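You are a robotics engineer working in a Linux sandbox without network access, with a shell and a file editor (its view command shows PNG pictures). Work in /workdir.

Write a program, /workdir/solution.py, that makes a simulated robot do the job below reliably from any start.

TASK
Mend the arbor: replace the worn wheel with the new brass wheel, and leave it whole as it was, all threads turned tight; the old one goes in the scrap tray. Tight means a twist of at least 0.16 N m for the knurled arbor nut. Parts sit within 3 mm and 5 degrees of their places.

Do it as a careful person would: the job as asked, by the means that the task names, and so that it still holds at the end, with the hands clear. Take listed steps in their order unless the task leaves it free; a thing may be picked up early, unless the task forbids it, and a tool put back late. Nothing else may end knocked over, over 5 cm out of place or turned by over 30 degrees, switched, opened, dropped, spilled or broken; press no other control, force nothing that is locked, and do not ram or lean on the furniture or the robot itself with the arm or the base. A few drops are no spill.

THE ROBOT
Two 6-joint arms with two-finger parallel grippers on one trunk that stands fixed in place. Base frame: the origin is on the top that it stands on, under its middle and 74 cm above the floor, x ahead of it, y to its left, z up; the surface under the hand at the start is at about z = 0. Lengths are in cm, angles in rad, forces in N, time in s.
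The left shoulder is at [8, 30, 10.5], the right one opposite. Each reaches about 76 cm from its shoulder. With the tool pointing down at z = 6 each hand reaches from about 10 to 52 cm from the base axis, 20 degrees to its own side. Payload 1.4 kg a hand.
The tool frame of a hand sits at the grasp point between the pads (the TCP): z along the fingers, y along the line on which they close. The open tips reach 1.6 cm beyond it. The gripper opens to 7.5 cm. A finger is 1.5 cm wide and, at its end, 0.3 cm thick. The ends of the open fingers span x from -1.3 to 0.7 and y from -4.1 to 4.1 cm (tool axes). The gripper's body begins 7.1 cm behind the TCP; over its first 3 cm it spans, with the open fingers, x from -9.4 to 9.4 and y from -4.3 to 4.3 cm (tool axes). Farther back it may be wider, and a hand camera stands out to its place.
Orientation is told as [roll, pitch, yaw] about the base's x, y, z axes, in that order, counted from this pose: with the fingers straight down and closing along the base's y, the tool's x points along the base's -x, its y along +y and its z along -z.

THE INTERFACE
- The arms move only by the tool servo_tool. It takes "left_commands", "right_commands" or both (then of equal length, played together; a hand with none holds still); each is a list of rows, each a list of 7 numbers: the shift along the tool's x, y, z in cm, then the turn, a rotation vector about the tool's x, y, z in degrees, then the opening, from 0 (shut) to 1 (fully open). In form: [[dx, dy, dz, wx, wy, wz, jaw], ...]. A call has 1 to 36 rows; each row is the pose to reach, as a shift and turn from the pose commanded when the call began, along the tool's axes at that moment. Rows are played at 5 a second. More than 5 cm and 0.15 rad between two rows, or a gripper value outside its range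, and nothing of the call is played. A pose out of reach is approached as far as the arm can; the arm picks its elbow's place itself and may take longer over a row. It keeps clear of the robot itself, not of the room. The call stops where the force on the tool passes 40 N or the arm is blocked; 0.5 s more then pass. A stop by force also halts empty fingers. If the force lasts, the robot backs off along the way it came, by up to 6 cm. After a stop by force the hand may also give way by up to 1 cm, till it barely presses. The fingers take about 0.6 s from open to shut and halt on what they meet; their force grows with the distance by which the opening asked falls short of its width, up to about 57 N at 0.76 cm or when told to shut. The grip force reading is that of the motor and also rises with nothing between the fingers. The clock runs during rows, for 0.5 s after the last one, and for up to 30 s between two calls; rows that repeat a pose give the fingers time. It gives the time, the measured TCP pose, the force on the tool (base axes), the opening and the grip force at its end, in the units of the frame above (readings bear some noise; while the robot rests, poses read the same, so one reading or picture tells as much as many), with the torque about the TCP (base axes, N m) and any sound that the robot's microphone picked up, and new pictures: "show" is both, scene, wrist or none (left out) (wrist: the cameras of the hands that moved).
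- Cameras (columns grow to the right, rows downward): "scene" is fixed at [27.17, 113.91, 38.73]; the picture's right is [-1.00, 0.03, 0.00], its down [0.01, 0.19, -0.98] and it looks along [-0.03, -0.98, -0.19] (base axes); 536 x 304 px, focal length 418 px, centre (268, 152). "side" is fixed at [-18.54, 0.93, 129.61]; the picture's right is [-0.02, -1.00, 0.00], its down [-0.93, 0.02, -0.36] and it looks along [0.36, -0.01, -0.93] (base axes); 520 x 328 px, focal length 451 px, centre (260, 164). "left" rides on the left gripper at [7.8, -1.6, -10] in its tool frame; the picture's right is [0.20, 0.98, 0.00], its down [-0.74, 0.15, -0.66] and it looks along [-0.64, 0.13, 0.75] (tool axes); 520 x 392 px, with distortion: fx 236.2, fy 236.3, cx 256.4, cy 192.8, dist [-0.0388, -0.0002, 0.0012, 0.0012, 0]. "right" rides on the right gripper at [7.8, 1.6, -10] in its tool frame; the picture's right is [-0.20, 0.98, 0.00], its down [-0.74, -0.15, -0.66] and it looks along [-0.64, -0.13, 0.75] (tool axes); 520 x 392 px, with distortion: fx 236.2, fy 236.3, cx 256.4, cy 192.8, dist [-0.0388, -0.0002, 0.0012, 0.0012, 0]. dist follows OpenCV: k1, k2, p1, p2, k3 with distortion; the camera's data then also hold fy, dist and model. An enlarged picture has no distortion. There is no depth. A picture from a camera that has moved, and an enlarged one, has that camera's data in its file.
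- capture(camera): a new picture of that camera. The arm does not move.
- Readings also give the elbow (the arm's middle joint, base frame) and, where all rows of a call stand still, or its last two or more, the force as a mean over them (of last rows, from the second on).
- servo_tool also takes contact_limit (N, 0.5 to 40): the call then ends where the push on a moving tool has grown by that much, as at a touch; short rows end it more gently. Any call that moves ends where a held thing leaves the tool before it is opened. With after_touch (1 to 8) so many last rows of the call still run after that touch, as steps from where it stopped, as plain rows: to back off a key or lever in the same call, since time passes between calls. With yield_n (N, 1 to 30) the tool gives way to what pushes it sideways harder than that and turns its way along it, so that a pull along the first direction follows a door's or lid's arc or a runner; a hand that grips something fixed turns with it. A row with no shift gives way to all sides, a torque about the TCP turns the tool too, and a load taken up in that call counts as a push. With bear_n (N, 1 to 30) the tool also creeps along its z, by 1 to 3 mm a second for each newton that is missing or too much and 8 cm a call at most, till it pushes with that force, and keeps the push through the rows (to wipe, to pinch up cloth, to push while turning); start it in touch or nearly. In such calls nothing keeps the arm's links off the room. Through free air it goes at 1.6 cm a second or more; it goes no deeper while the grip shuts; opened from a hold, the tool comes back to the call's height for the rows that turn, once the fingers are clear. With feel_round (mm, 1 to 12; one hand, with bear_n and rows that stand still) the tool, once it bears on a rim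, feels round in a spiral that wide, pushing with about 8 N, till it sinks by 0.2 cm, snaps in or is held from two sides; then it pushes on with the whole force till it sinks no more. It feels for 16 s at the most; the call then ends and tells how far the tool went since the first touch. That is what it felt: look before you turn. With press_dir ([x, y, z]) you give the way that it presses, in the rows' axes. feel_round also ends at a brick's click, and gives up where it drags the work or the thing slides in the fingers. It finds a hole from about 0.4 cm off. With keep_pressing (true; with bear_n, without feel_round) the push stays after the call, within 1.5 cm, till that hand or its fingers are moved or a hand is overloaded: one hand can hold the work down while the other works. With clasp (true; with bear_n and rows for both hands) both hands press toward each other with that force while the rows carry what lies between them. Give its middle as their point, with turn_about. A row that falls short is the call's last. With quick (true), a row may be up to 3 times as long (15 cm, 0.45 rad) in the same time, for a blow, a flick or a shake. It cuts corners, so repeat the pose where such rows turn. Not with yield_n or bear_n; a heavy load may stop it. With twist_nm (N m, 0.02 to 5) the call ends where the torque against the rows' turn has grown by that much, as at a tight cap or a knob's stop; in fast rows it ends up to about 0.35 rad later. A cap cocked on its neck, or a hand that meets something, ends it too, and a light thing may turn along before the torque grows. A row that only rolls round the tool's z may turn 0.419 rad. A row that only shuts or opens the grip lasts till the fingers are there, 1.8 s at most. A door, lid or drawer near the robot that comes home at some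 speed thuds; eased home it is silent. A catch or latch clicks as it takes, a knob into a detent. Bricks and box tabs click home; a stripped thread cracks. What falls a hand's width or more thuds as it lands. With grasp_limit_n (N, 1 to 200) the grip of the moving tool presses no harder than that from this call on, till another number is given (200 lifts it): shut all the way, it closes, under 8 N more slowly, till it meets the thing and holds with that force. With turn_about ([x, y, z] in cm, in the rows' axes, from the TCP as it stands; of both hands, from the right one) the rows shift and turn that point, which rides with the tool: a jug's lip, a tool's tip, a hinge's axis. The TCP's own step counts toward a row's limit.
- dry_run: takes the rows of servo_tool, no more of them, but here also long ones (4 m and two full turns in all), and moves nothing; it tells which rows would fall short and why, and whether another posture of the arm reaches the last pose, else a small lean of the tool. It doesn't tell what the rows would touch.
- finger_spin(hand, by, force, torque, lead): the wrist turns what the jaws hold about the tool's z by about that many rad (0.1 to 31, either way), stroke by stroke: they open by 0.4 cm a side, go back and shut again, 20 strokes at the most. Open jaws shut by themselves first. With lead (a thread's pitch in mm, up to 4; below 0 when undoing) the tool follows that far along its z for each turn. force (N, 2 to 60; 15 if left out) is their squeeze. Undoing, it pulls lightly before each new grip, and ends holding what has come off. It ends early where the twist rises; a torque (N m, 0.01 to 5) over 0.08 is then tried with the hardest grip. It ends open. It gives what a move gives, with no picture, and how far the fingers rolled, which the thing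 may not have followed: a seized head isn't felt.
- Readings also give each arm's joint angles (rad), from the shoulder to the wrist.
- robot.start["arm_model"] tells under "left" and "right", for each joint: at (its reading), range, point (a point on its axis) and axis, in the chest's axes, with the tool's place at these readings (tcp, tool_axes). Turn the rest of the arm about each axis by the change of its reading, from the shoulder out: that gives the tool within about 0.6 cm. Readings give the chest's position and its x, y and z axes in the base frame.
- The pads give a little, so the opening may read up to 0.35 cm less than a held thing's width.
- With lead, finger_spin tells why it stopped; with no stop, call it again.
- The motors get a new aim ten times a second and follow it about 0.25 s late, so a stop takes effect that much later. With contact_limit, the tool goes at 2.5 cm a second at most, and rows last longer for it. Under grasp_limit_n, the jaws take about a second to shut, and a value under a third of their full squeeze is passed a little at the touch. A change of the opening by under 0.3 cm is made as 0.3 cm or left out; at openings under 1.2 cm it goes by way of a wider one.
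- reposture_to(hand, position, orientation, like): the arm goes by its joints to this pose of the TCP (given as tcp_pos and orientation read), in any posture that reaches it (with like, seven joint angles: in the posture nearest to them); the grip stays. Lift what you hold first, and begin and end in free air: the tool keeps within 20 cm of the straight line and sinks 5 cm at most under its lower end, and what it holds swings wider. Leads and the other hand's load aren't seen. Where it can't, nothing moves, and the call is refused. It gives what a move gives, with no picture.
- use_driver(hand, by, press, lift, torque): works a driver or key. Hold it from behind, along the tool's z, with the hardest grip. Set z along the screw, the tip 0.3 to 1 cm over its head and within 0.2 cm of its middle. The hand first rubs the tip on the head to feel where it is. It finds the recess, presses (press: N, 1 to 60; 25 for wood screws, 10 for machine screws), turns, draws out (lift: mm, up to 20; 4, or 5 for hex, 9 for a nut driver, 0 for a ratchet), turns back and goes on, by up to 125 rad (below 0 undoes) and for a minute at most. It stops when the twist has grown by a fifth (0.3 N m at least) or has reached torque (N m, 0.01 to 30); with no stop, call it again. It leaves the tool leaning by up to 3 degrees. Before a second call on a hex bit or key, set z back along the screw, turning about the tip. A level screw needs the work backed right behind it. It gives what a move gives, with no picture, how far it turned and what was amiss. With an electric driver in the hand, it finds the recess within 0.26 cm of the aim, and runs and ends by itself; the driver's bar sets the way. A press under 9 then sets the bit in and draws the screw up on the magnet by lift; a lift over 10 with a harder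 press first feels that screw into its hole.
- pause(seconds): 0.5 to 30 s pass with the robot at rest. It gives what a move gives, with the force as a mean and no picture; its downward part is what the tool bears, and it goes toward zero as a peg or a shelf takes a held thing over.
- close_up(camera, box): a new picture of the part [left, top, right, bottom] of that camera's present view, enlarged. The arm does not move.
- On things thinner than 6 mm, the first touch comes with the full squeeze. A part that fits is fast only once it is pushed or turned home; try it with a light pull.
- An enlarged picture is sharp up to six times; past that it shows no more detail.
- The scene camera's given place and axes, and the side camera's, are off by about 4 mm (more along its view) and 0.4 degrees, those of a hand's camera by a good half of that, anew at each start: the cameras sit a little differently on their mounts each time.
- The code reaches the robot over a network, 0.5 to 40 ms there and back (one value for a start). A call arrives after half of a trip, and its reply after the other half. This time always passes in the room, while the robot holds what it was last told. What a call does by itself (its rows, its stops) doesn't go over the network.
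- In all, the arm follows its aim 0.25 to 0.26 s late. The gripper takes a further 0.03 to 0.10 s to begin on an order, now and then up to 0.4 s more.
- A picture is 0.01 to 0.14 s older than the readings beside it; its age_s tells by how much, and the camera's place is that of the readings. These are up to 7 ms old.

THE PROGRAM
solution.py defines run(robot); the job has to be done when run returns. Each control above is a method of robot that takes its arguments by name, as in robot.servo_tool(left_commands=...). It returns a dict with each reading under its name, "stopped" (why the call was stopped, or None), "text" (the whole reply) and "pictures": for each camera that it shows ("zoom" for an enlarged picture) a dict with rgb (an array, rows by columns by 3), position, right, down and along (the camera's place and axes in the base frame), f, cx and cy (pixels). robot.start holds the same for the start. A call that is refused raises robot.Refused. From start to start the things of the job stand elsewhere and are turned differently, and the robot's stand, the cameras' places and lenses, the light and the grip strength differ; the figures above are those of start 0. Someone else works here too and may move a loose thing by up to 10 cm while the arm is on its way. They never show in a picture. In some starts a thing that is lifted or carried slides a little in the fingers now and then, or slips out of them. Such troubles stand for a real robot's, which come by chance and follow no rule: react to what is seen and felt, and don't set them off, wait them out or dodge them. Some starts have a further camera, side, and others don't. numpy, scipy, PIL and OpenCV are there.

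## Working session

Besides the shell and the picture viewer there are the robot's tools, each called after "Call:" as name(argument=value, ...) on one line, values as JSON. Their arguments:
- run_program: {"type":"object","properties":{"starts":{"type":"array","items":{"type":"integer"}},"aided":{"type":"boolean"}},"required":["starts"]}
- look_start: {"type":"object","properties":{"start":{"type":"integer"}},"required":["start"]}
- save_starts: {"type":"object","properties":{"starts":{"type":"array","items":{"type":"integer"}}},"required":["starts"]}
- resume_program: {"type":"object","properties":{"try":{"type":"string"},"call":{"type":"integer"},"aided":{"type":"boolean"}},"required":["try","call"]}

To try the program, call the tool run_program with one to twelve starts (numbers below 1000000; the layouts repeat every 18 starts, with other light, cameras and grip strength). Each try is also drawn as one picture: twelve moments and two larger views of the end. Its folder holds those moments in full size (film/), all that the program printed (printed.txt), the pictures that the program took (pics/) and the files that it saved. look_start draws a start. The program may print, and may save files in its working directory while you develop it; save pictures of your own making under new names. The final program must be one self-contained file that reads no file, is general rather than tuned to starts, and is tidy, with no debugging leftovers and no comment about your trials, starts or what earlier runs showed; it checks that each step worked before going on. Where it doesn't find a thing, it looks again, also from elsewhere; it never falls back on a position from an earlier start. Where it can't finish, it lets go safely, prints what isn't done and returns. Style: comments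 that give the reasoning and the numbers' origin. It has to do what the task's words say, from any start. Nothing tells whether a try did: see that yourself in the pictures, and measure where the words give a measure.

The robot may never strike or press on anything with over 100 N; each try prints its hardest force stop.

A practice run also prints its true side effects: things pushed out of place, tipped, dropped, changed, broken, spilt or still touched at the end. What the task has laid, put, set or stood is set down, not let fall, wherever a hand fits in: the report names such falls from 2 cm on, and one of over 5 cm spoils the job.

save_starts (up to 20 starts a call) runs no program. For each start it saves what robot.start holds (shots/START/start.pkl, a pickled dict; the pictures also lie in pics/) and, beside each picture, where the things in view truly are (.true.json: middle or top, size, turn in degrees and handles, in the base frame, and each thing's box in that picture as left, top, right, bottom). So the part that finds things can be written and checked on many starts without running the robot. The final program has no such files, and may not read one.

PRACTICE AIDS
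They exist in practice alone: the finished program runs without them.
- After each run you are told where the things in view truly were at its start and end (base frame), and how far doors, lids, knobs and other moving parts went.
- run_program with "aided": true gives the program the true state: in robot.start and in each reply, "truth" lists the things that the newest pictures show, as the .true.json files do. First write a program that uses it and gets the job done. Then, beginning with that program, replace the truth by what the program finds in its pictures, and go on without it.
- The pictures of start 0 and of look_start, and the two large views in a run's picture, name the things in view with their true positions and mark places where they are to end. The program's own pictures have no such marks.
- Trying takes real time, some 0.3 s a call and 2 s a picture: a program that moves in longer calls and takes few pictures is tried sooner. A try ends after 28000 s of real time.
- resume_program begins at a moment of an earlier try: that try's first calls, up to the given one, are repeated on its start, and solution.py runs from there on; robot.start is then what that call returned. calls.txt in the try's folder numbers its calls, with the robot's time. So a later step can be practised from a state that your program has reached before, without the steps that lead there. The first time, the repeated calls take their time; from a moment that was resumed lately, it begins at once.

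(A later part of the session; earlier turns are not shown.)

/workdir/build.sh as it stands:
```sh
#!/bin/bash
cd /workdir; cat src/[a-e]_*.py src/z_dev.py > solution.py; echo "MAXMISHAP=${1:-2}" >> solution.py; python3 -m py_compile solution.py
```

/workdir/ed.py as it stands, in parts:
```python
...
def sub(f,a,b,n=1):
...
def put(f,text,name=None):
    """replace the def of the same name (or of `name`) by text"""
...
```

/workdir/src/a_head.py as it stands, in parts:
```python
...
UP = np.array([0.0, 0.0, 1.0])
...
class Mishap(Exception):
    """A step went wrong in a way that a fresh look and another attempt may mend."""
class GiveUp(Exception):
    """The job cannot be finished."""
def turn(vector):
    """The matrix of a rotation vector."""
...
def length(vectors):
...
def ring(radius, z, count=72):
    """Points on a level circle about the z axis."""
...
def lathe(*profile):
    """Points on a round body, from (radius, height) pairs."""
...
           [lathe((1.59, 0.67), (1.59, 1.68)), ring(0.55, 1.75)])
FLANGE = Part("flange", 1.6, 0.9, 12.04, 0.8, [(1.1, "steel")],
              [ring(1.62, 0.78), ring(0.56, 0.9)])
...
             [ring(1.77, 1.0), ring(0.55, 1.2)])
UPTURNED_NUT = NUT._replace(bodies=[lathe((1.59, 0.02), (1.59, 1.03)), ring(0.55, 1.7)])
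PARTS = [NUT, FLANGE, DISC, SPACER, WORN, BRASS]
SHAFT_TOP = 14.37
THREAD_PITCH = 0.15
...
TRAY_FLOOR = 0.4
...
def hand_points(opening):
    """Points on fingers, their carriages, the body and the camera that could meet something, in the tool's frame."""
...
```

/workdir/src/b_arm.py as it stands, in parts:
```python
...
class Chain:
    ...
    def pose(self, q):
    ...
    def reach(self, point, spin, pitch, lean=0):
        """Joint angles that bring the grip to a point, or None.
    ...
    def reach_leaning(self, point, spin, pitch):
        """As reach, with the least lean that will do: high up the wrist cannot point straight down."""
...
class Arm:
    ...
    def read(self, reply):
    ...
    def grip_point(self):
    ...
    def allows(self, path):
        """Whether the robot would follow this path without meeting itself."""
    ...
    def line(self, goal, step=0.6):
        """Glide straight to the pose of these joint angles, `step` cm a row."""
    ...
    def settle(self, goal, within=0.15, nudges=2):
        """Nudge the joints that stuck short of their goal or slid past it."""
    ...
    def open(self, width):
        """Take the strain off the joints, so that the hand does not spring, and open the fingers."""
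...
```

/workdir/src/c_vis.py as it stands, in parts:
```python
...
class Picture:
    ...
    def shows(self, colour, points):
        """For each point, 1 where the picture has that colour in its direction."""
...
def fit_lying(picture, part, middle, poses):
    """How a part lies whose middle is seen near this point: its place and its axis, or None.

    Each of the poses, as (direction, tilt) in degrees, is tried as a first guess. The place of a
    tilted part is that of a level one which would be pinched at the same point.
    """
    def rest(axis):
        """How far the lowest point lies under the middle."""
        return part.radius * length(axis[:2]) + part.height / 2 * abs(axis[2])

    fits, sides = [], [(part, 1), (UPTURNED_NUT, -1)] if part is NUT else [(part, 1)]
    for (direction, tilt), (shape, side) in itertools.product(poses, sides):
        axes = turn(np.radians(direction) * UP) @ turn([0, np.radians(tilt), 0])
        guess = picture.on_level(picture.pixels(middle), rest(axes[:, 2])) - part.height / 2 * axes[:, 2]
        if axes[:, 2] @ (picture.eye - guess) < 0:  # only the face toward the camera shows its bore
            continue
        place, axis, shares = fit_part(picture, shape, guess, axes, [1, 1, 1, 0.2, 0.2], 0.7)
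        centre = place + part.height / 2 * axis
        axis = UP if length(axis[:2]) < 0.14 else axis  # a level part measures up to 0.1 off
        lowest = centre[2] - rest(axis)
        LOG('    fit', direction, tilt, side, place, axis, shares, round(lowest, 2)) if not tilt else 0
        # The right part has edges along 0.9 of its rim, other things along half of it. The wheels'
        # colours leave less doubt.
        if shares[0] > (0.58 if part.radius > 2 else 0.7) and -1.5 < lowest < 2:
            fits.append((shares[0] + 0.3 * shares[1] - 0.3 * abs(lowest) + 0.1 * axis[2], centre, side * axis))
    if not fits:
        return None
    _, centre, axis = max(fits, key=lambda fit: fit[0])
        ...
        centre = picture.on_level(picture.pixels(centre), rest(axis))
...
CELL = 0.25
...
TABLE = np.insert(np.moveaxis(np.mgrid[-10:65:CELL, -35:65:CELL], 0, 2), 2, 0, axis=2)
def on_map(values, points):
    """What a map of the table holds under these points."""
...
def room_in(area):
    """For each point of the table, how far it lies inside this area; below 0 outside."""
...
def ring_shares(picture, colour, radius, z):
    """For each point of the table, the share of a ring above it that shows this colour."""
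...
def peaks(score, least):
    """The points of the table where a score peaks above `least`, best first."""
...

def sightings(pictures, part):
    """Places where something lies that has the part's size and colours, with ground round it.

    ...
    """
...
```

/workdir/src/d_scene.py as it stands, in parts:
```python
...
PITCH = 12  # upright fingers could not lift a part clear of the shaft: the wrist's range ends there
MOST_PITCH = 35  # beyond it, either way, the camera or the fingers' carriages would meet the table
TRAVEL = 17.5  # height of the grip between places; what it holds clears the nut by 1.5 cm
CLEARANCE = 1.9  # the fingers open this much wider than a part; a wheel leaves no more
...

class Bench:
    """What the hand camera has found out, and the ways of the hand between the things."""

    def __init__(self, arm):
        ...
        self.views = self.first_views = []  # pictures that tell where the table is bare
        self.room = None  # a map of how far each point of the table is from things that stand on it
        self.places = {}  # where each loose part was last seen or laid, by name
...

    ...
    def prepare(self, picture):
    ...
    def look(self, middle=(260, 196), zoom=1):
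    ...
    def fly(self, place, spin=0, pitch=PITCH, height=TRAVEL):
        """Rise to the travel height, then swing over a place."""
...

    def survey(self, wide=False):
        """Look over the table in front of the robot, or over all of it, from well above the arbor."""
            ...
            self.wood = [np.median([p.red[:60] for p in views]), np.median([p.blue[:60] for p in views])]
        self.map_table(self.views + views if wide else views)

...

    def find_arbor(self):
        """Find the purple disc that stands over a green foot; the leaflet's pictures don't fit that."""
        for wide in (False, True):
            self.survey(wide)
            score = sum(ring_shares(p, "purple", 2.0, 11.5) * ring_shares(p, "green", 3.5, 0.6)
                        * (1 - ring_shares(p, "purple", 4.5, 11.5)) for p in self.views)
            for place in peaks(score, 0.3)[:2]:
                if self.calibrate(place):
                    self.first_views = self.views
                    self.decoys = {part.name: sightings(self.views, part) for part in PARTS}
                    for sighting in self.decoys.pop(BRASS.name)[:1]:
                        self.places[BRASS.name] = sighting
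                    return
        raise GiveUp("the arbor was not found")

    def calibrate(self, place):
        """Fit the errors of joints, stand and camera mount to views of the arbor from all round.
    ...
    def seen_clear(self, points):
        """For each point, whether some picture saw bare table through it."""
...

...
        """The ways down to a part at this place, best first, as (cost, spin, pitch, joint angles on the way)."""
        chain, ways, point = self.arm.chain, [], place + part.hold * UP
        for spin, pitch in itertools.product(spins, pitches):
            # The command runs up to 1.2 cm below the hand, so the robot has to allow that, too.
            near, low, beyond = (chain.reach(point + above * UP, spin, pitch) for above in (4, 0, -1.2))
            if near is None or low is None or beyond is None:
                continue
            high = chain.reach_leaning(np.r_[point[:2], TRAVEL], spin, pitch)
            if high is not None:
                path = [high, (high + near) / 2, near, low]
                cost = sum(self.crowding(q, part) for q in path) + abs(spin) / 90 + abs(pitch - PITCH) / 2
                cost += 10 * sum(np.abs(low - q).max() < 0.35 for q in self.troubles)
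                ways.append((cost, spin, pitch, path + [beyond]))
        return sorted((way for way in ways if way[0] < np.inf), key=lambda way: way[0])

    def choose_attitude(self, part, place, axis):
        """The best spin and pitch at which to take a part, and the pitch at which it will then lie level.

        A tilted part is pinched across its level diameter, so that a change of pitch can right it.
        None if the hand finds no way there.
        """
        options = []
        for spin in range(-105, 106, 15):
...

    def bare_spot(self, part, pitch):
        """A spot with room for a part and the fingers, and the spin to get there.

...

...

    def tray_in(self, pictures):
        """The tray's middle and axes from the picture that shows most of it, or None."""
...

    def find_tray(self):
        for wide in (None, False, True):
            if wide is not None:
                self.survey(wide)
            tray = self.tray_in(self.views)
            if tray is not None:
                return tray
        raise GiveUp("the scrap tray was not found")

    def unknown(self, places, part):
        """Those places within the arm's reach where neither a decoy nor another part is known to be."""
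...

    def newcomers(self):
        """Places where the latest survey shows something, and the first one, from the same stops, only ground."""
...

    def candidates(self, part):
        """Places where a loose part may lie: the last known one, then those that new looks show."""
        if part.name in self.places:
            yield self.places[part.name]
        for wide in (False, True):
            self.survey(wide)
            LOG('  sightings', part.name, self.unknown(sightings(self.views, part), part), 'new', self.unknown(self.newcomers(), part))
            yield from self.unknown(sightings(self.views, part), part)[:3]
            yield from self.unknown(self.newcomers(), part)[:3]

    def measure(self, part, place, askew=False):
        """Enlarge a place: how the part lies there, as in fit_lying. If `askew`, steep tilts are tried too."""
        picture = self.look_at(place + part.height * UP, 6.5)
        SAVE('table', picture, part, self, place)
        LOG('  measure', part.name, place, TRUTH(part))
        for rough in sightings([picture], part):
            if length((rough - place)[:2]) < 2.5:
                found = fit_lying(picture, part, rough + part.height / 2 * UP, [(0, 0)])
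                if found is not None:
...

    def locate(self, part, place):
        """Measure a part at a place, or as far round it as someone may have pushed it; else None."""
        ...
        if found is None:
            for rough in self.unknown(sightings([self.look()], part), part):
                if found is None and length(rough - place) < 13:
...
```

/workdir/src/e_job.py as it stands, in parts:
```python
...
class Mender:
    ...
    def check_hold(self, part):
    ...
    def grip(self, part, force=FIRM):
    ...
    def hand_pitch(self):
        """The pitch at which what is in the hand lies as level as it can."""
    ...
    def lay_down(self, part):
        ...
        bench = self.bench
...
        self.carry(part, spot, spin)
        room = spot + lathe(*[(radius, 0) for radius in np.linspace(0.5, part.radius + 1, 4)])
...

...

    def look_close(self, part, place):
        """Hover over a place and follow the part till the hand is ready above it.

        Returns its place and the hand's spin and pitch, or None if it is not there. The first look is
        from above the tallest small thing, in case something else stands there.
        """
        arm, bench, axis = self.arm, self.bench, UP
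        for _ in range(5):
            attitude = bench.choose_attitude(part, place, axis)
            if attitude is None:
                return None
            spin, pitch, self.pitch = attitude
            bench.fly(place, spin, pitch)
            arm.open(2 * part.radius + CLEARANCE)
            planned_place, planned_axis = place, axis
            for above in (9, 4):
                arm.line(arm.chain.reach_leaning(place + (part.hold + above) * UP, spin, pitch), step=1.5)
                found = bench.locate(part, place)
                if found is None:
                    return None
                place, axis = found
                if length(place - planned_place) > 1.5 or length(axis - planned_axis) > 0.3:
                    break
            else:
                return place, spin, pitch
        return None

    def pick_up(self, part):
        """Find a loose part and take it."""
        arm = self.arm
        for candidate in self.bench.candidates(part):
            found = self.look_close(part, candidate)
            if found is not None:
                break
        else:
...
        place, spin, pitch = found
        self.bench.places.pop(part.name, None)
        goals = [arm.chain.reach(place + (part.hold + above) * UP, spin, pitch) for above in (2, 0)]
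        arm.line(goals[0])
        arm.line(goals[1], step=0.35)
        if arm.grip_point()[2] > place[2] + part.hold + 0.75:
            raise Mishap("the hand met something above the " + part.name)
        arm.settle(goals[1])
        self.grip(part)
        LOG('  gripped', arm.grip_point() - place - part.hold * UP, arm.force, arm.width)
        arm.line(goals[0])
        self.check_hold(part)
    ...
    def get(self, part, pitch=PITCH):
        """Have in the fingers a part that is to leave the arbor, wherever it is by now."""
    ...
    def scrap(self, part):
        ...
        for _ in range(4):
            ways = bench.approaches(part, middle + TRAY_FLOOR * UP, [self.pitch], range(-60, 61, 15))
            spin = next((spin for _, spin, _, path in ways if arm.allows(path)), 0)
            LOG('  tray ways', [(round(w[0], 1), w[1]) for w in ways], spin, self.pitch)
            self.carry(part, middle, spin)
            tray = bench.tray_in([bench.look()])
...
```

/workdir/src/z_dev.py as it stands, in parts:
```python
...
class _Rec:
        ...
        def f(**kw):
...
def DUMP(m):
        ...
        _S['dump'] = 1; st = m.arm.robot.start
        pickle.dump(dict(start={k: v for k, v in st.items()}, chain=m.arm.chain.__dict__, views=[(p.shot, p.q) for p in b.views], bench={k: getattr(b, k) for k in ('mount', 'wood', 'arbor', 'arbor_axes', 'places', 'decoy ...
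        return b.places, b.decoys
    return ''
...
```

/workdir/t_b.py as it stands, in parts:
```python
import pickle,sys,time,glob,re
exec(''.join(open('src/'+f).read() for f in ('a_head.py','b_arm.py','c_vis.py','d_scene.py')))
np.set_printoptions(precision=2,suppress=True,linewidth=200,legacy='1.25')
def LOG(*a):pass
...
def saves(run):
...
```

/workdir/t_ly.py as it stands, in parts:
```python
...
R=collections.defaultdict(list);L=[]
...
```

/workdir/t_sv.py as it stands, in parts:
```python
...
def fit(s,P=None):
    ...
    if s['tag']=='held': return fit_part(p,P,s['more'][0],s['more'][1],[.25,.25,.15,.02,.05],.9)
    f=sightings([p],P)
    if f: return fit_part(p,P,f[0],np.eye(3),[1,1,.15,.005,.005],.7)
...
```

View /workdir/view/m.png

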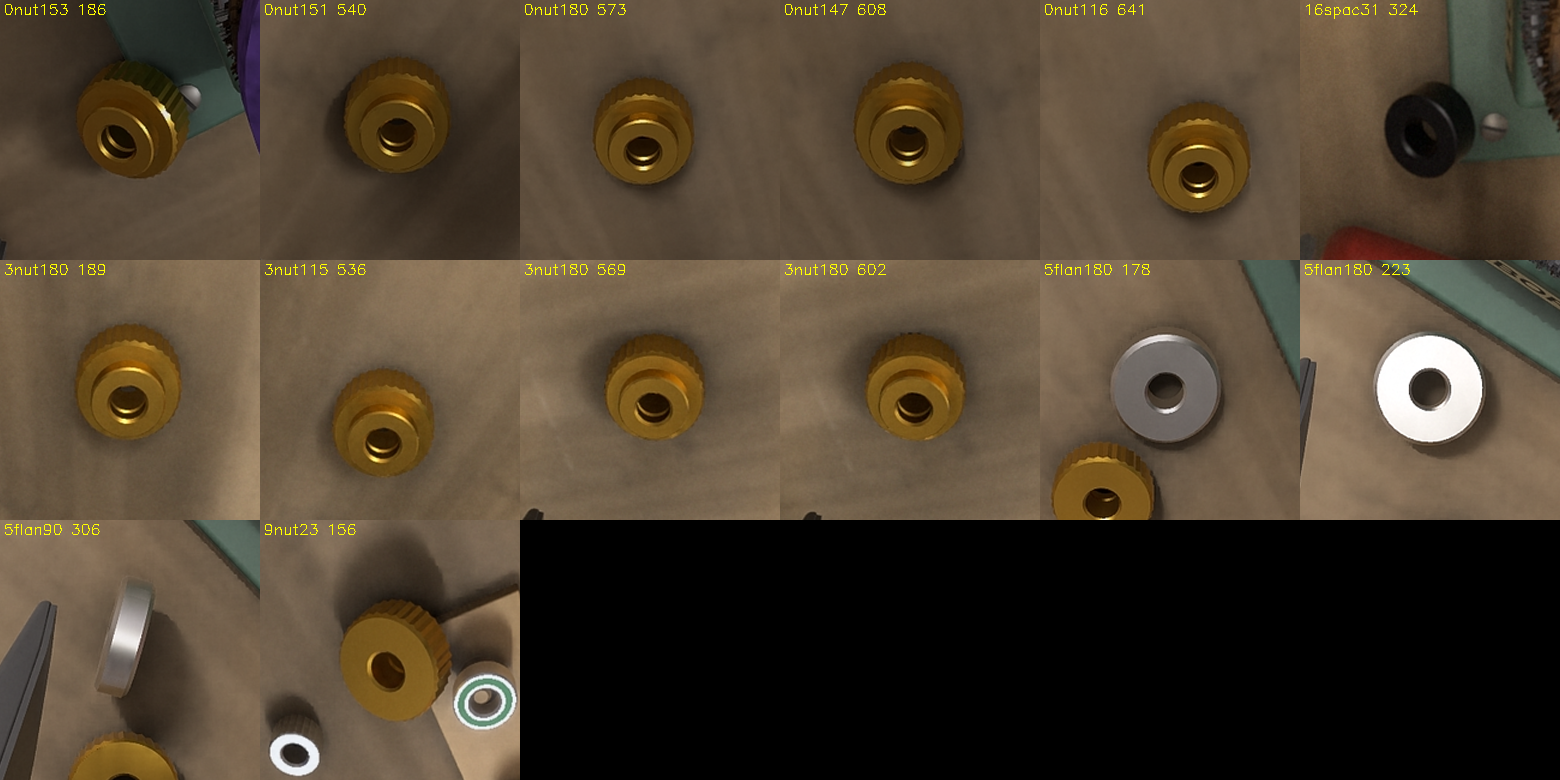

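```bash
cd /workdir && python3 - <<'EOF'
from ed import *
sub('a_head.py','UPTURNED_NUT = NUT._replace(bodies=[lathe((1.59, 0.02), (1.59, 1.03)), ring(0.55, 1.7)])\n','')
sub('a_head.py','SHAFT_TOP = 14.37','''# How else a part that fell may look, and whether that is upside down: the nut shows its boss, and
# the flange on edge its whole rim, which on the flat mirrors the table.
OTHER_LOOKS = {
    NUT.name: [(NUT._replace(bodies=[lathe((1.59, 0.02), (1.59, 1.03)), ring(0.55, 1.7), ring(0.97, 1.68)]), -1)],
    FLANGE.name: [(FLANGE._replace(bodies=[lathe((1.6, 0.08), (1.6, 0.82)), ring(0.56, 0.9)]), 1)]}
SHAFT_TOP = 14.37''')
sub('c_vis.py','''    fits, sides = [], [(part, 1), (UPTURNED_NUT, -1)] if part is NUT else [(part, 1)]
    for (direction, tilt), (shape, side) in itertools.product(poses, sides):''','''    fits = []
    for (direction, tilt), (shape, side) in itertools.product(poses, [(part, 1)] + OTHER_LOOKS.get(part.name, [])):''')
sub('c_vis.py','0.3 * shares[1] - 0.3','0.4 * shares[1:].min() - 0.3')
sub('c_vis.py','< 0:  # only the face toward','< -2:  # only the face toward')
put('c_vis.py','''
def resemblance(pictures, part):
    """A map of how well what lies there has the part's size and colours, with ground round it.

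    What stands high seems to lie elsewhere in each picture, where the others show bare table.
    """
    scores, bare = [], []
    for picture in pictures:
        shares = [ring_shares(picture, colour, radius, part.height) for radius, colour in part.pattern]
        around = ring_shares(picture, "ground", part.radius + 0.9, part.height)
        scores.append(np.prod(shares, 0) * np.sqrt(around.clip(0)))
        bare.append(ring_shares(picture, "wood", part.pattern[0][0], part.height) > 0.9)
    return np.max(scores, 0) * (np.sum(bare, 0) < 1 + np.sum(np.greater(scores, 0.3), 0))


def sightings(picture, part):
    return peaks(resemblance([picture], part), 0.5)
''','sightings')
put('d_scene.py','''
    def survey(self, shift=0):
        """Look over the table within reach from well above the arbor; `shift` degrees give other viewpoints."""
        # Each stop is a distance and a bearing from the arm's foot, and a spin: to see by the foot, look sideways.
        stops = [(30, 0, 0), (28, 25, 0), (20, 30, 80), (20, 0, 0), (20, -15, -90), (20, -25, 0), (20, -50, 0),
                 (20, -75, 90), (20, -85, 0), (34, -85, 0), (42, -72, 0), (34, -60, 0), (31, -40, 0), (29, -20, 0)]
        views = []
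        for radius, bearing, spin in stops:
            self.fly(self.foot + radius * turn(np.radians(bearing + shift) * UP)[:, 0], spin, height=21)
            views.append(self.look())
        if self.wood is None:  # the top of each picture looks straight down, mostly on bare table
            self.wood = [np.median([p.red[:60] for p in views]), np.median([p.blue[:60] for p in views])]
        self.map_table(views)

    def map_table(self, views):
        """Note where the table is bare. The tray's floor counts too, but not its 3 mm walls."""
        self.views = [self.prepare(picture) for picture in views]
        wood, red = (np.any([ndimage.binary_opening(picture.shows(colour, TABLE) > 0.5, iterations=3)
                             for picture in views], 0) for colour in ("wood", "red"))
        self.bare = wood | red & (room_in(wood) < -0.6)

    def room_for(self, part, place=None):
        """A map of how far each point of the table is from all things but this part at this place."""
        bare = self.bare if place is None else self.bare | (length((TABLE - place)[..., :2]) < part.radius + 0.7)
        for other in PARTS:
            if other is not part and other.name in self.places:
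                bare = bare & (length(TABLE - self.places[other.name]) > other.radius)
        return room_in(bare)
''','map_table')
s=open('src/d_scene.py').read();i=s.index('    def survey(self, wide');j=s.index('    def survey(self, shift');open('src/d_scene.py','w').write(s[:i]+s[j:])
sub('d_scene.py','self.room = None  # a map of how far each point of the table is from things that stand on it','self.bare = None  # a map of that')
put('d_scene.py','''
    def find_arbor(self):
        """Find the purple disc that stands over a green foot; the leaflet's pictures don't fit that."""
        for shift in (0, -10):
            self.survey(shift)
            self.first_views = self.first_views or self.views
            score = sum(ring_shares(p, "purple", 2.0, 11.5) * ring_shares(p, "green", 3.5, 0.6)
                        * (1 - ring_shares(p, "purple", 4.5, 11.5)) for p in self.views)
            if any(self.calibrate(place) for place in peaks(score, 0.3)[:2]):
                for sighting in peaks(resemblance(self.views, BRASS), 0.5)[:1]:
                    self.places[BRASS.name] = sighting
                return
        raise GiveUp("the arbor was not found")
''')
put('d_scene.py','''
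    def crowding(self, q, part, room):
        """A cost for the hand, open for this part, being near things; infinite where it would strike one."""
        tcp, tool = self.arm.chain.pose(q)
        points = tcp + hand_points(2 * part.radius + CLEARANCE) @ tool.T
        z = points[:, 2]

        def gap(place, radius, height):
            return np.maximum(length(points[:, :2] - place[:2]) - radius, z - height).min()

        # The arbor's foot block and wheels; the trunk's pedestal and mast, with 1 cm for the first joint's zero.
        to_fixed = min(gap(self.arbor, 3.6, 5), gap(self.arbor, 2.8, SHAFT_TOP), gap([0, 0], 6, 9), gap([0, 0], 3.5, 60))
        # Where no picture saw past them, small things may stand 8 cm tall. Above that there are only
        # the leaflets, which lean away from the robot by a third of their height.
        beside, behind = on_map(room, points), on_map(room, points - np.outer(z, [1 / 3, 0, 0]))
        clear = self.seen_clear(points + ring(1, 0, 4)[:, None]).all(0)
        to_loose = np.select([clear, z > 8.5], [beside + z / 2, np.maximum(beside, behind)], beside).min()
        if to_fixed < 0.3 or np.min(beside + z / 3, where=z > 5, initial=0) < -2.5:
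            return np.inf
        return 4 * max(0, 2 - to_fixed) ** 2 + 8 * max(0, 1 - to_loose)
''')
put('d_scene.py','''
    def approaches(self, part, place, pitches, spins):
        """The ways down to a part at this place, best first."""
        chain, ways, point, room = self.arm.chain, [], place + part.hold * UP, self.room_for(part, place)
        for spin, pitch in itertools.product(spins, pitches):
            # The command runs up to 1.2 cm below the hand, so the robot has to allow that, too.
            near, low, beyond = (chain.reach(point + above * UP, spin, pitch) for above in (4, 0, -1.2))
            if near is None or low is None or beyond is None:
                continue
            high = chain.reach_leaning(np.r_[point[:2], TRAVEL], spin, pitch)
            if high is not None:
                path = [high, (high + near) / 2, near, low]
                cost = sum(self.crowding(q, part, room) for q in path) + abs(spin) / 90 + abs(pitch - PITCH) / 3
                cost += 10 * sum(np.abs(low - q).max() < 0.35 for q in self.troubles)
                ways.append(Way(cost, place, spin, pitch, path + [beyond]))
        return sorted((way for way in ways if way.cost < np.inf), key=lambda way: way.cost)

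    def best_of(self, ways):
        """The cheapest of these ways that the robot allows, or None."""
        way = next((way for way in sorted(ways, key=lambda way: way.cost)[:15] if self.arm.allows(way.path)), None)
        LOG('  attitude', way and (way.place, way.spin, way.pitch, round(way.cost, 1)))
        return way
''')
sub('d_scene.py','''

class Bench:''','''
# A way for the hand down to a place; path holds the joint angles at a few heights.
Way = namedtuple("Way", "cost place spin pitch path")


class Bench:''')
put('d_scene.py','''
    def tilts(self, part, axis, way):
        """By how many degrees a part's axis leans ahead and aside, as seen by the hand on this way."""
        ahead, aside, up = axis @ turn((self.arm.chain.bearing(way.place) + np.radians(way.spin)) * UP)
        # Only the nut has a right side up. The hand can tip a part farther backward than forward.
        period = 360 if part is NUT else 180
        tilt = (np.degrees(np.arctan2(ahead, up)) + period / 2 + 20) % period - period / 2 - 20
        return tilt, np.degrees(np.arcsin(aside))

    def way_to_take(self, part, place, axis):
        """The best way to a part, or None. A tilted one is pinched across its level diameter, so
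        that a change of pitch can right it."""
        ways = []
        for way in self.approaches(part, place, (-30, 0, PITCH, 18, 26, 34, 42), range(-105, 106, 15)):
            ahead, aside = self.tilts(part, axis, way)
            level = way.pitch + ahead
            if abs(aside) < 18 and way.cost < 70:
                regrip = 0 if PITCH <= level <= 18 else 4 + max(0, abs(level) - MOST_PITCH)
                ways.append(way._replace(cost=way.cost + abs(aside) / 2 + regrip))
        return self.best_of(ways)
''','choose_attitude')
put('d_scene.py','''
    def way_to_bare_spot(self, part, pitch):
        """The way to a spot with room for a part and the fingers.

        Handiest are spots near the arbor but not beyond it, away from the trunk, and well within reach.
        """
        def bother(spot):
            return (length(spot - self.arbor) / 4 + max(0, spot[0] - self.arbor[0] + 5) / 4
                    + max(0, 20 - length(spot)) / 2 + max(0, abs(length(spot - self.foot) - 31) - 6) / 2)

        spots = TABLE[::6, ::6][self.room_for(part)[::6, ::6] > part.radius + 2.7]
        from_foot, from_arbor = length(spots - self.foot), length(spots - self.arbor)
        spots = spots[(from_foot > 18) & (from_foot < 45) & (from_arbor > 11) & (length(spots) > 13) & self.seen_clear(spots)]
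        way = self.best_of([way._replace(cost=way.cost + bother(spot)) for spot in sorted(spots, key=bother)[:60:2]
                            for way in self.approaches(part, spot, [pitch], range(-90, 91, 30))[:1]])
        if way is None:
            raise Mishap("there is no bare spot for the " + part.name)
        return way
''','bare_spot')
put('d_scene.py','''
    def find_tray(self):
        for shift in (None, 0, -10):
            if shift is not None:
                self.survey(shift)
            tray = self.tray_in(self.views)
            if tray is not None:
                return tray
        raise GiveUp("the scrap tray was not found")
''')
put('d_scene.py','''
    def unclaimed(self, places, part):
        """Those of these places within the arm's reach where no other part is known to lie."""
        taken = [place for name, place in self.places.items() if name != part.name]
        return [place for place in places
                if length(place - self.foot) < 58 and all(length(place - other) > 1.8 for other in taken)]
''','unknown')
put('d_scene.py','''
    def changes(self):
        """A map of where the latest survey shows something, and the first one, from the same stops, only ground."""
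        before, now = (np.array([self.prepare(picture).shows("ground", TABLE + UP) for picture in views]) > 0.5
                       for views in (self.first_views, self.views))
        return ndimage.gaussian_filter((before & ~now).sum(0) / (2 + before.sum(0)), 0.6 / CELL)
''','newcomers')
put('d_scene.py','''
    def candidates(self, part):
        """Places where a loose part may lie: the last known one, then those that new looks show.

        What resembled it while it still was on the arbor is something else. A part on edge
        resembles nothing, but shows as a change.
        """
        if part.name in self.places:
            yield self.places[part.name]
        decoys = 0 if part is BRASS else ndimage.maximum_filter(resemblance(self.first_views, part), int(2 / CELL))
        for shift in (0, -10):
            self.survey(shift)
            score = (resemblance(self.views, part) - decoys) * (room_in(self.bare) > -part.radius - 1.5)
            LOG('  sightings', part.name, self.unclaimed(peaks(score, 0.4), part), 'new', shift or self.unclaimed(peaks(self.changes(), 0.3), part))
            yield from self.unclaimed(peaks(score, 0.4), part)[:3]
            if not shift:
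                yield from self.unclaimed(peaks(self.changes(), 0.3), part)[:3]
''')
sub('d_scene.py','sightings([picture], part)','sightings(picture, part)')
sub('d_scene.py','self.unknown(sightings([self.look()], part), part)','self.unclaimed(sightings(self.look(), part), part)')
sub('e_job.py','sightings([picture], part)','sightings(picture, part)')
sub('e_job.py','''        spot, spin = bench.bare_spot(part, self.hand_pitch())
''','''        _, spot, spin, _, _ = bench.way_to_bare_spot(part, self.hand_pitch())
''')
put('e_job.py','''
    def look_close(self, part, place):
        """Hover over a place and follow the part till the hand is ready above it.

        Returns the way down to it, or None if it is not there. The first look is from above the
        tallest small thing, in case something else stands there.
        """
        arm, bench, axis = self.arm, self.bench, UP
        for _ in range(5):
            way, expected_axis = bench.way_to_take(part, place, axis), axis
            if way is None:
                return None
            bench.fly(place, way.spin, way.pitch)
            arm.open(2 * part.radius + CLEARANCE)
            for above in (9, 4):
                arm.line(arm.chain.reach_leaning(place + (part.hold + above) * UP, way.spin, way.pitch), step=1.5)
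                found = bench.locate(part, place)
                if found is None:
                    return None
                place, axis = found
                if length(place - way.place) > 1.5 or length(axis - expected_axis) > 0.3:
                    break
            else:
                self.pitch = way.pitch + bench.tilts(part, axis, way)[0]
                return way._replace(place=place)
        return None
''')
put('e_job.py','''
    def pick_up(self, part):
        """Find a loose part and take it."""
        arm = self.arm
        way = next(filter(None, (self.look_close(part, place) for place in self.bench.candidates(part))), None)
        if way is None:
            raise GiveUp("the %s was not found where the hand can take it" % part.name)
        self.bench.places.pop(part.name, None)
        point = way.place + part.hold * UP
        above, goal = (arm.chain.reach(point + rise * UP, way.spin, way.pitch) for rise in (2, 0))
        arm.line(above)
        arm.line(goal, step=0.35)
        if arm.grip_point()[2] > point[2] + 0.75:
            raise Mishap("the hand met something above the " + part.name)
        arm.settle(goal)
        self.grip(part)
        LOG('  gripped', arm.grip_point() - point, arm.force, arm.width, self.pitch)
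        arm.line(above)
        self.check_hold(part)
''')
sub('e_job.py','''            ways = bench.approaches(part, middle + TRAY_FLOOR * UP, [self.pitch], range(-60, 61, 15))
            spin = next((spin for _, spin, _, path in ways if arm.allows(path)), 0)
            LOG('  tray ways', [(round(w[0], 1), w[1]) for w in ways], spin, self.pitch)
''','''            way = bench.best_of(bench.approaches(part, middle + TRAY_FLOOR * UP, [self.pitch], range(-60, 61, 15)))
            spin = way.spin if way else 0  # a tray too far for this pitch is reached by leaning outward
''')
sub('z_dev.py',"'places', 'decoys')","'places')");sub('z_dev.py','return b.places, b.decoys','return b.places')
EOF
sed -i 's/sightings(\[s\[.p.\]\],/sightings(s["p"],/' t_ly.py; sed -i 's/sightings(\[p\],/sightings(p,/' t_sv.py t_show.py
cat > t_nut.py <<'EOF'
from t_b import *
import t_b
L=[];t_b.LOG=lambda *a:L.append(a);R={0:[],1:[]}
for r in sorted(sum([glob.glob('runs/%s_*'%x) for x in sys.argv[1:]],[])):
  for s in saves(r[5:]):
    m=re.search(r'T\[(.*?)\] y\S+ t(\d+)',s['truth'])
    if s['tag']=='table' and s['P'] is NUT and m:
        T=np.array(m.group(1).split(),float)+s['arbor'];f=[x for x in sightings(s['p'],NUT) if length((x-T)[:2])<2.5]
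        if f:
            L.clear();x=fit_lying(s['p'],NUT,f[0]+.85*UP,[(0,0)]);M=[l[6][0]+.4*l[6][1:].min()-.3*abs(l[7]) for l in L[:2]]
            R[int(m.group(2))>90].append(M[0]-M[1])
            if abs(M[0]-M[1])<.25 or x is None or (x[1][2]<0)!=(int(m.group(2))>90):print(r,s['n'],m.group(2),x,[l[6:] for l in L[:2]])
print(np.sort(R[0]),np.sort(R[1]))
EOF
python3 t_nut.py 021 022
```

```text
runs/022_start0 186 153 None [(array([0.5 , 0.64]), -0.1), (array([0.34, 0.67, 0.36]), -0.33)]
runs/022_start0 193 153 (array([28.23, -1.05,  0.22]), array([ 0.09, -0.12,  0.99])) [(array([0.73, 0.36]), -0.33), (array([0.29, 0.68, 0.45]), -0.0)]
runs/022_start0 195 153 (array([28.34, -1.06,  0.27]), array([-0.04, -0.18,  0.98])) [(array([0.72, 0.38]), -0.17), (array([0.62, 0.46, 0.24]), 0.33)]
runs/022_start0 202 153 (array([28.47, -1.  , -0.35]), array([-0., -0., -1.])) [(array([0.59, 0.5 ]), -0.27), (array([0.7 , 0.38, 0.42]), 0.35)]
runs/022_start0 218 153 (array([28.54, -1.11,  0.  ]), array([0., 0., 1.])) [(array([0.7 , 0.44]), 0.0), (array([0.45, 0.48, 0.4 ]), 0.48)]
runs/022_start0 220 153 (array([28.35, -1.05,  0.32]), array([-0.16,  0.14,  0.98])) [(array([0.72, 0.5 ]), -0.42), (array([0.55, 0.65, 0.42]), -0.09)]
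runs/022_start0 540 151 (array([20.34, -5.31, -0.4 ]), array([-0., -0., -1.])) [(array([0.89, 0.35]), -0.28), (array([0.91, 0.92, 0.26]), 0.15)]
runs/022_start0 547 151 (array([20.41, -5.09, -0.36]), array([ 0.1 , -0.2 , -0.97])) [(array([1.  , 0.52]), -1.64), (array([1.  , 0.38, 0.36]), -1.06)]
runs/022_start0 549 151 (array([20.28, -5.  , -0.4 ]), array([-0., -0., -1.])) [(array([1.  , 0.32]), -1.21), (array([1.  , 0.4 , 0.27]), -0.41)]
runs/022_start0 573 180 (array([13.89, -8.43, -0.4 ]), array([-0., -0., -1.])) [(array([0.56, 1.  ]), 0.48), (array([1.  , 0.78, 0.23]), 0.18)]
runs/022_start0 584 180 (array([13.84, -8.  ,  0.  ]), array([0., 0., 1.])) [(array([0.96, 0.4 ]), -0.22), (array([0.96, 0.88, 0.26]), 0.4)]
runs/022_start0 586 180 (array([14.01, -8.03, -0.  ]), array([0., 0., 1.])) [(array([0.96, 0.46]), -0.12), (array([0.97, 0.92, 0.34]), 0.39)]
runs/022_start0 615 147 (array([13.49, -5.81, -0.4 ]), array([-0., -0., -1.])) [(array([1.  , 0.68]), -1.87), (array([1.  , 0.44, 0.27]), -0.9)]
runs/022_start0 617 147 (array([13.5, -5.8, -0.4]), array([ 0.  ,  0.18, -0.98])) [(array([1.  , 0.56]), -1.28), (array([1.  , 0.46, 0.42]), -0.61)]
runs/022_start0 652 116 (array([14.51, -7.65,  0.  ]), array([0., 0., 1.])) [(array([0.94, 0.52]), -0.26), (array([0.96, 0.88, 0.28]), 0.36)]
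runs/022_start0 654 116 (array([14.74, -7.72, -0.  ]), array([0., 0., 1.])) [(array([0.92, 0.4 ]), -0.23), (array([0.92, 0.88, 0.34]), 0.43)]
runs/022_start3 198 180 (array([18.21, -7.01, -0.4 ]), array([-0., -0., -1.])) [(array([1.  , 0.76]), -1.83), (array([1.  , 0.5 , 0.42]), -0.67)]
runs/022_start3 200 180 (array([18.18, -7.16, -0.37]), array([-0.04, -0.21, -0.98])) [(array([1.  , 0.36]), -1.32), (array([1.  , 0.19, 0.36]), -0.68)]
runs/022_start3 536 115 (array([23.44, -1.77, -0.4 ]), array([-0., -0., -1.])) [(array([0.94, 0.5 ]), -0.43), (array([1.  , 0.78, 0.45]), -0.01)]
runs/022_start3 543 115 (array([23.61, -1.5 ,  0.  ]), array([0., 0., 1.])) [(array([1.  , 0.64]), -1.35), (array([1.  , 0.42, 0.49]), -1.09)]
runs/022_start3 545 115 (array([23.58, -1.55, -0.4 ]), array([-0., -0., -1.])) [(array([1.  , 0.44]), -1.34), (array([1.  , 0.44, 0.34]), -0.5)]
runs/022_start3 576 180 (array([29.98, 17.93, -0.4 ]), array([-0.15,  0.11, -0.98])) [(array([1. , 0.4]), -1.81), (array([1.  , 0.52, 0.32]), -1.13)]
runs/022_start3 578 180 (array([30.06, 17.95, -0.4 ]), array([-0.14,  0.13, -0.98])) [(array([1.  , 0.52]), -1.55), (array([1.  , 0.44, 0.39]), -0.87)]
runs/022_start3 609 180 (array([29.89, 17.38, -0.4 ]), array([ 0.05,  0.15, -0.99])) [(array([1.  , 0.76]), -2.02), (array([1.  , 0.52, 0.33]), -1.14)]
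runs/022_start3 611 180 (array([29.82, 17.45, -0.4 ]), array([-0.11,  0.15, -0.98])) [(array([1.  , 0.64]), -1.5), (array([1.  , 0.4 , 0.45]), -0.87)]
runs/022_start3 701 0 (array([36.49, 15.06,  0.  ]), array([0., 0., 1.])) [(array([0.81, 0.68]), -0.42), (array([0.81, 0.69, 0.33]), 0.14)]
[0.05 0.54 0.54 0.6  0.61 0.63 0.64 0.64 0.66 0.67 0.71 0.72 0.74 0.82 0.83 0.84 0.84 0.88 0.88 0.94 0.98 0.98 0.99 1.01 1.03 1.04 1.09 1.09 1.15] [-0.52 -0.48 -0.44 -0.32 -0.26 -0.23 -0.22 -0.21 -0.21 -0.17 -0.16 -0.15 -0.15 -0.13 -0.12 -0.11 -0.09 -0.09 -0.05 -0.02  0.01  0.08  0.1   0.1   0.11  0.11  0.2   0.3   0.34  0.41]
```

```bash
cd /workdir && ls && wc -l src/*.py && cat build.sh && cat src/a_head.py
```

```text
__pycache__
ba1.py
build.sh
ed.py
fit1.py
lg.sh
lib1.py
lib2.py
m.sh
mont.py
old
pics
runs
shots
showlog.py
solution.py
src
start0
t_all.py
t_b.py
t_cal.py
t_cal2.py
t_cf.py
t_col.py
t_cr.py
t_dim.py
t_fin.py
t_held.py
t_hit.py
t_id.py
t_ly.py
t_nut.py
t_pl.py
t_show.py
t_st.py
t_sv.py
tools_list.py
tools_sum.py
view
vis1.py
  102 src/a_head.py
  220 src/b_arm.py
  243 src/c_vis.py
  355 src/d_scene.py
  445 src/e_job.py
   11 src/x1.py
   14 src/x2.py
   13 src/x3.py
   57 src/z_dev.py
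 1460 total
#!/bin/bash
cd /workdir; cat src/[a-e]_*.py src/z_dev.py > solution.py; echo "MAXMISHAP=${1:-2}" >> solution.py; python3 -m py_compile solution.py
"""Mend the arbor: swap its worn wheel for the brass wheel, with the left arm and its camera.

1. Look round, find the arbor, and calibrate arm and camera on it.
2. Undo the nut; lay nut, flange, disc and spacer on bare table; lay the worn wheel in the tray.
3. Slide on brass wheel, spacer, disc and flange; run the nut down and turn it tight.

Lengths are in cm and forces in N; angles are in rad, but spin, pitch and lean are in degrees.
"""
import copy
import itertools
from collections import namedtuple

import cv2
import numpy as np
from scipy import ndimage
from scipy.optimize import least_squares
from scipy.spatial.transform import Rotation

UP = np.array([0.0, 0.0, 1.0])
DOWN = np.diag([-1.0, 1.0, -1.0])  # the tool's axes at orientation [0, 0, 0]


class Mishap(Exception):
    """A step went wrong in a way that a fresh look and another attempt may mend."""


class GiveUp(Exception):
    """The job cannot be finished."""


def turn(vector):
    """The matrix of a rotation vector."""
    return cv2.Rodrigues(np.asarray(vector, float))[0]


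def turn_vector(matrix):
    return Rotation.from_matrix(matrix).as_rotvec()


def length(vectors):
    return np.linalg.norm(vectors, axis=-1)


def ring(radius, z, count=72):
    """Points on a level circle about the z axis."""
    angle = np.arange(count) * 2 * np.pi / count
    return np.c_[radius * np.cos(angle), radius * np.sin(angle), np.full(count, z)]


def lathe(*profile):
    """Points on a round body, from (radius, height) pairs."""
    return np.vstack([ring(radius, z) for radius, z in profile])


# ---------------------------------------------------------------- the things of the job

# All sizes are those of the parts themselves; where anything lies is found by looking.
# seat: height of the underside on the assembled arbor. hold: height of the pinch above the
# underside, which leaves the fingertips a millimetre clear. pattern: the colours at given radii
# of the top face. bodies: shapes whose outlines show as edges (rim, hub, bore).
Part = namedtuple("Part", "name radius height seat hold pattern bodies")
NUT = Part("nut", 1.6, 1.7, 12.96, 1.2, [(1.1, "brass")],
           [lathe((1.59, 0.67), (1.59, 1.68)), ring(0.55, 1.75)])
FLANGE = Part("flange", 1.6, 0.9, 12.04, 0.8, [(1.1, "steel")],
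              [ring(1.62, 0.78), ring(0.56, 0.9)])
DISC = Part("stripping disc", 2.8, 1.3, 10.72, 0.85, [(1.2, "purple"), (2.3, "purple")],
            [lathe((2.84, 0.17), (2.84, 1.11)), ring(0.55, 1.3)])
SPACER = Part("spacer", 1.2, 1.2, 9.5, 0.85, [(0.9, "black")],
              [lathe((1.2, 0.03), (1.2, 1.13)), ring(0.55, 1.2)])
WORN = Part("worn wheel", 2.8, 1.2, 8.3, 0.85, [(1.1, "rust"), (2.3, "dark")],
            [ring(1.77, 1.0), ring(0.55, 1.2)])
BRASS = Part("brass wheel", 2.8, 1.2, 8.3, 0.85, [(1.1, "steel"), (2.3, "brass")],
             [ring(1.77, 1.0), ring(0.55, 1.2)])
PARTS = [NUT, FLANGE, DISC, SPACER, WORN, BRASS]
# How else a part that fell may look, and whether that is upside down: the nut shows its boss, and
# the flange on edge its whole rim, which on the flat mirrors the table.
OTHER_LOOKS = {
    NUT.name: [(NUT._replace(bodies=[lathe((1.59, 0.02), (1.59, 1.03)), ring(0.55, 1.7), ring(0.97, 1.68)]), -1)],
    FLANGE.name: [(FLANGE._replace(bodies=[lathe((1.6, 0.08), (1.6, 0.82)), ring(0.56, 0.9)]), 1)]}
SHAFT_TOP = 14.37
THREAD_PITCH = 0.15
THREAD_LENGTH = 0.92  # the nut's way from tight to free; above that it rests on a plain pilot
PLATE = np.array([[x, y, 0.61] for x in (-4, 4) for y in (-5.5, 5.5)])  # top of the green foot
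TRAY = np.array([[x, y, z] for x in (-6, 6) for y in (-5, 5) for z in (0, 2.8)])
TRAY_FLOOR = 0.4


def fingertip(opening, side):
    """The corners of a finger's last 2 cm, in the tool's frame."""
    corners = [(0.7, 0, 1.6), (0.7, 0.27, 1.6), (-0.5, 0, 1.6), (0.7, 0, -0.4), (0.7, 0.65, -0.4), (-2, 0, -0.4)]
    return (corners + np.array([0, opening / 2, 0])) * [1, side, 1]


def hand_points(opening):
    """Points on fingers, their carriages, the body and the camera that could meet something, in the tool's frame."""
    finger = [(0.7, 1.6, -2.8), (-3.5, 0.9, -0.8), (-6.4, 1.7, -2.9), (-6.4, 0, -2.9), (0.7, 2.6, -5), (-4.5, 2.6, -5),
              (-9.4, 2.6, -5), (-9.4, 0, -5)] + np.array([0, opening / 2, 0])
    half = np.vstack([fingertip(opening, 1), finger, (-9.4, 1.3, -7), (-4.5, 1.5, -7), (1, 1.5, -7)])
    camera = [(x, y, -9.5) for x in (6.4, 9.4) for y in (-3, 0)] + [(3.5, -1, -11)]
    return np.vstack([half, half * [1, -1, 1], camera])
```

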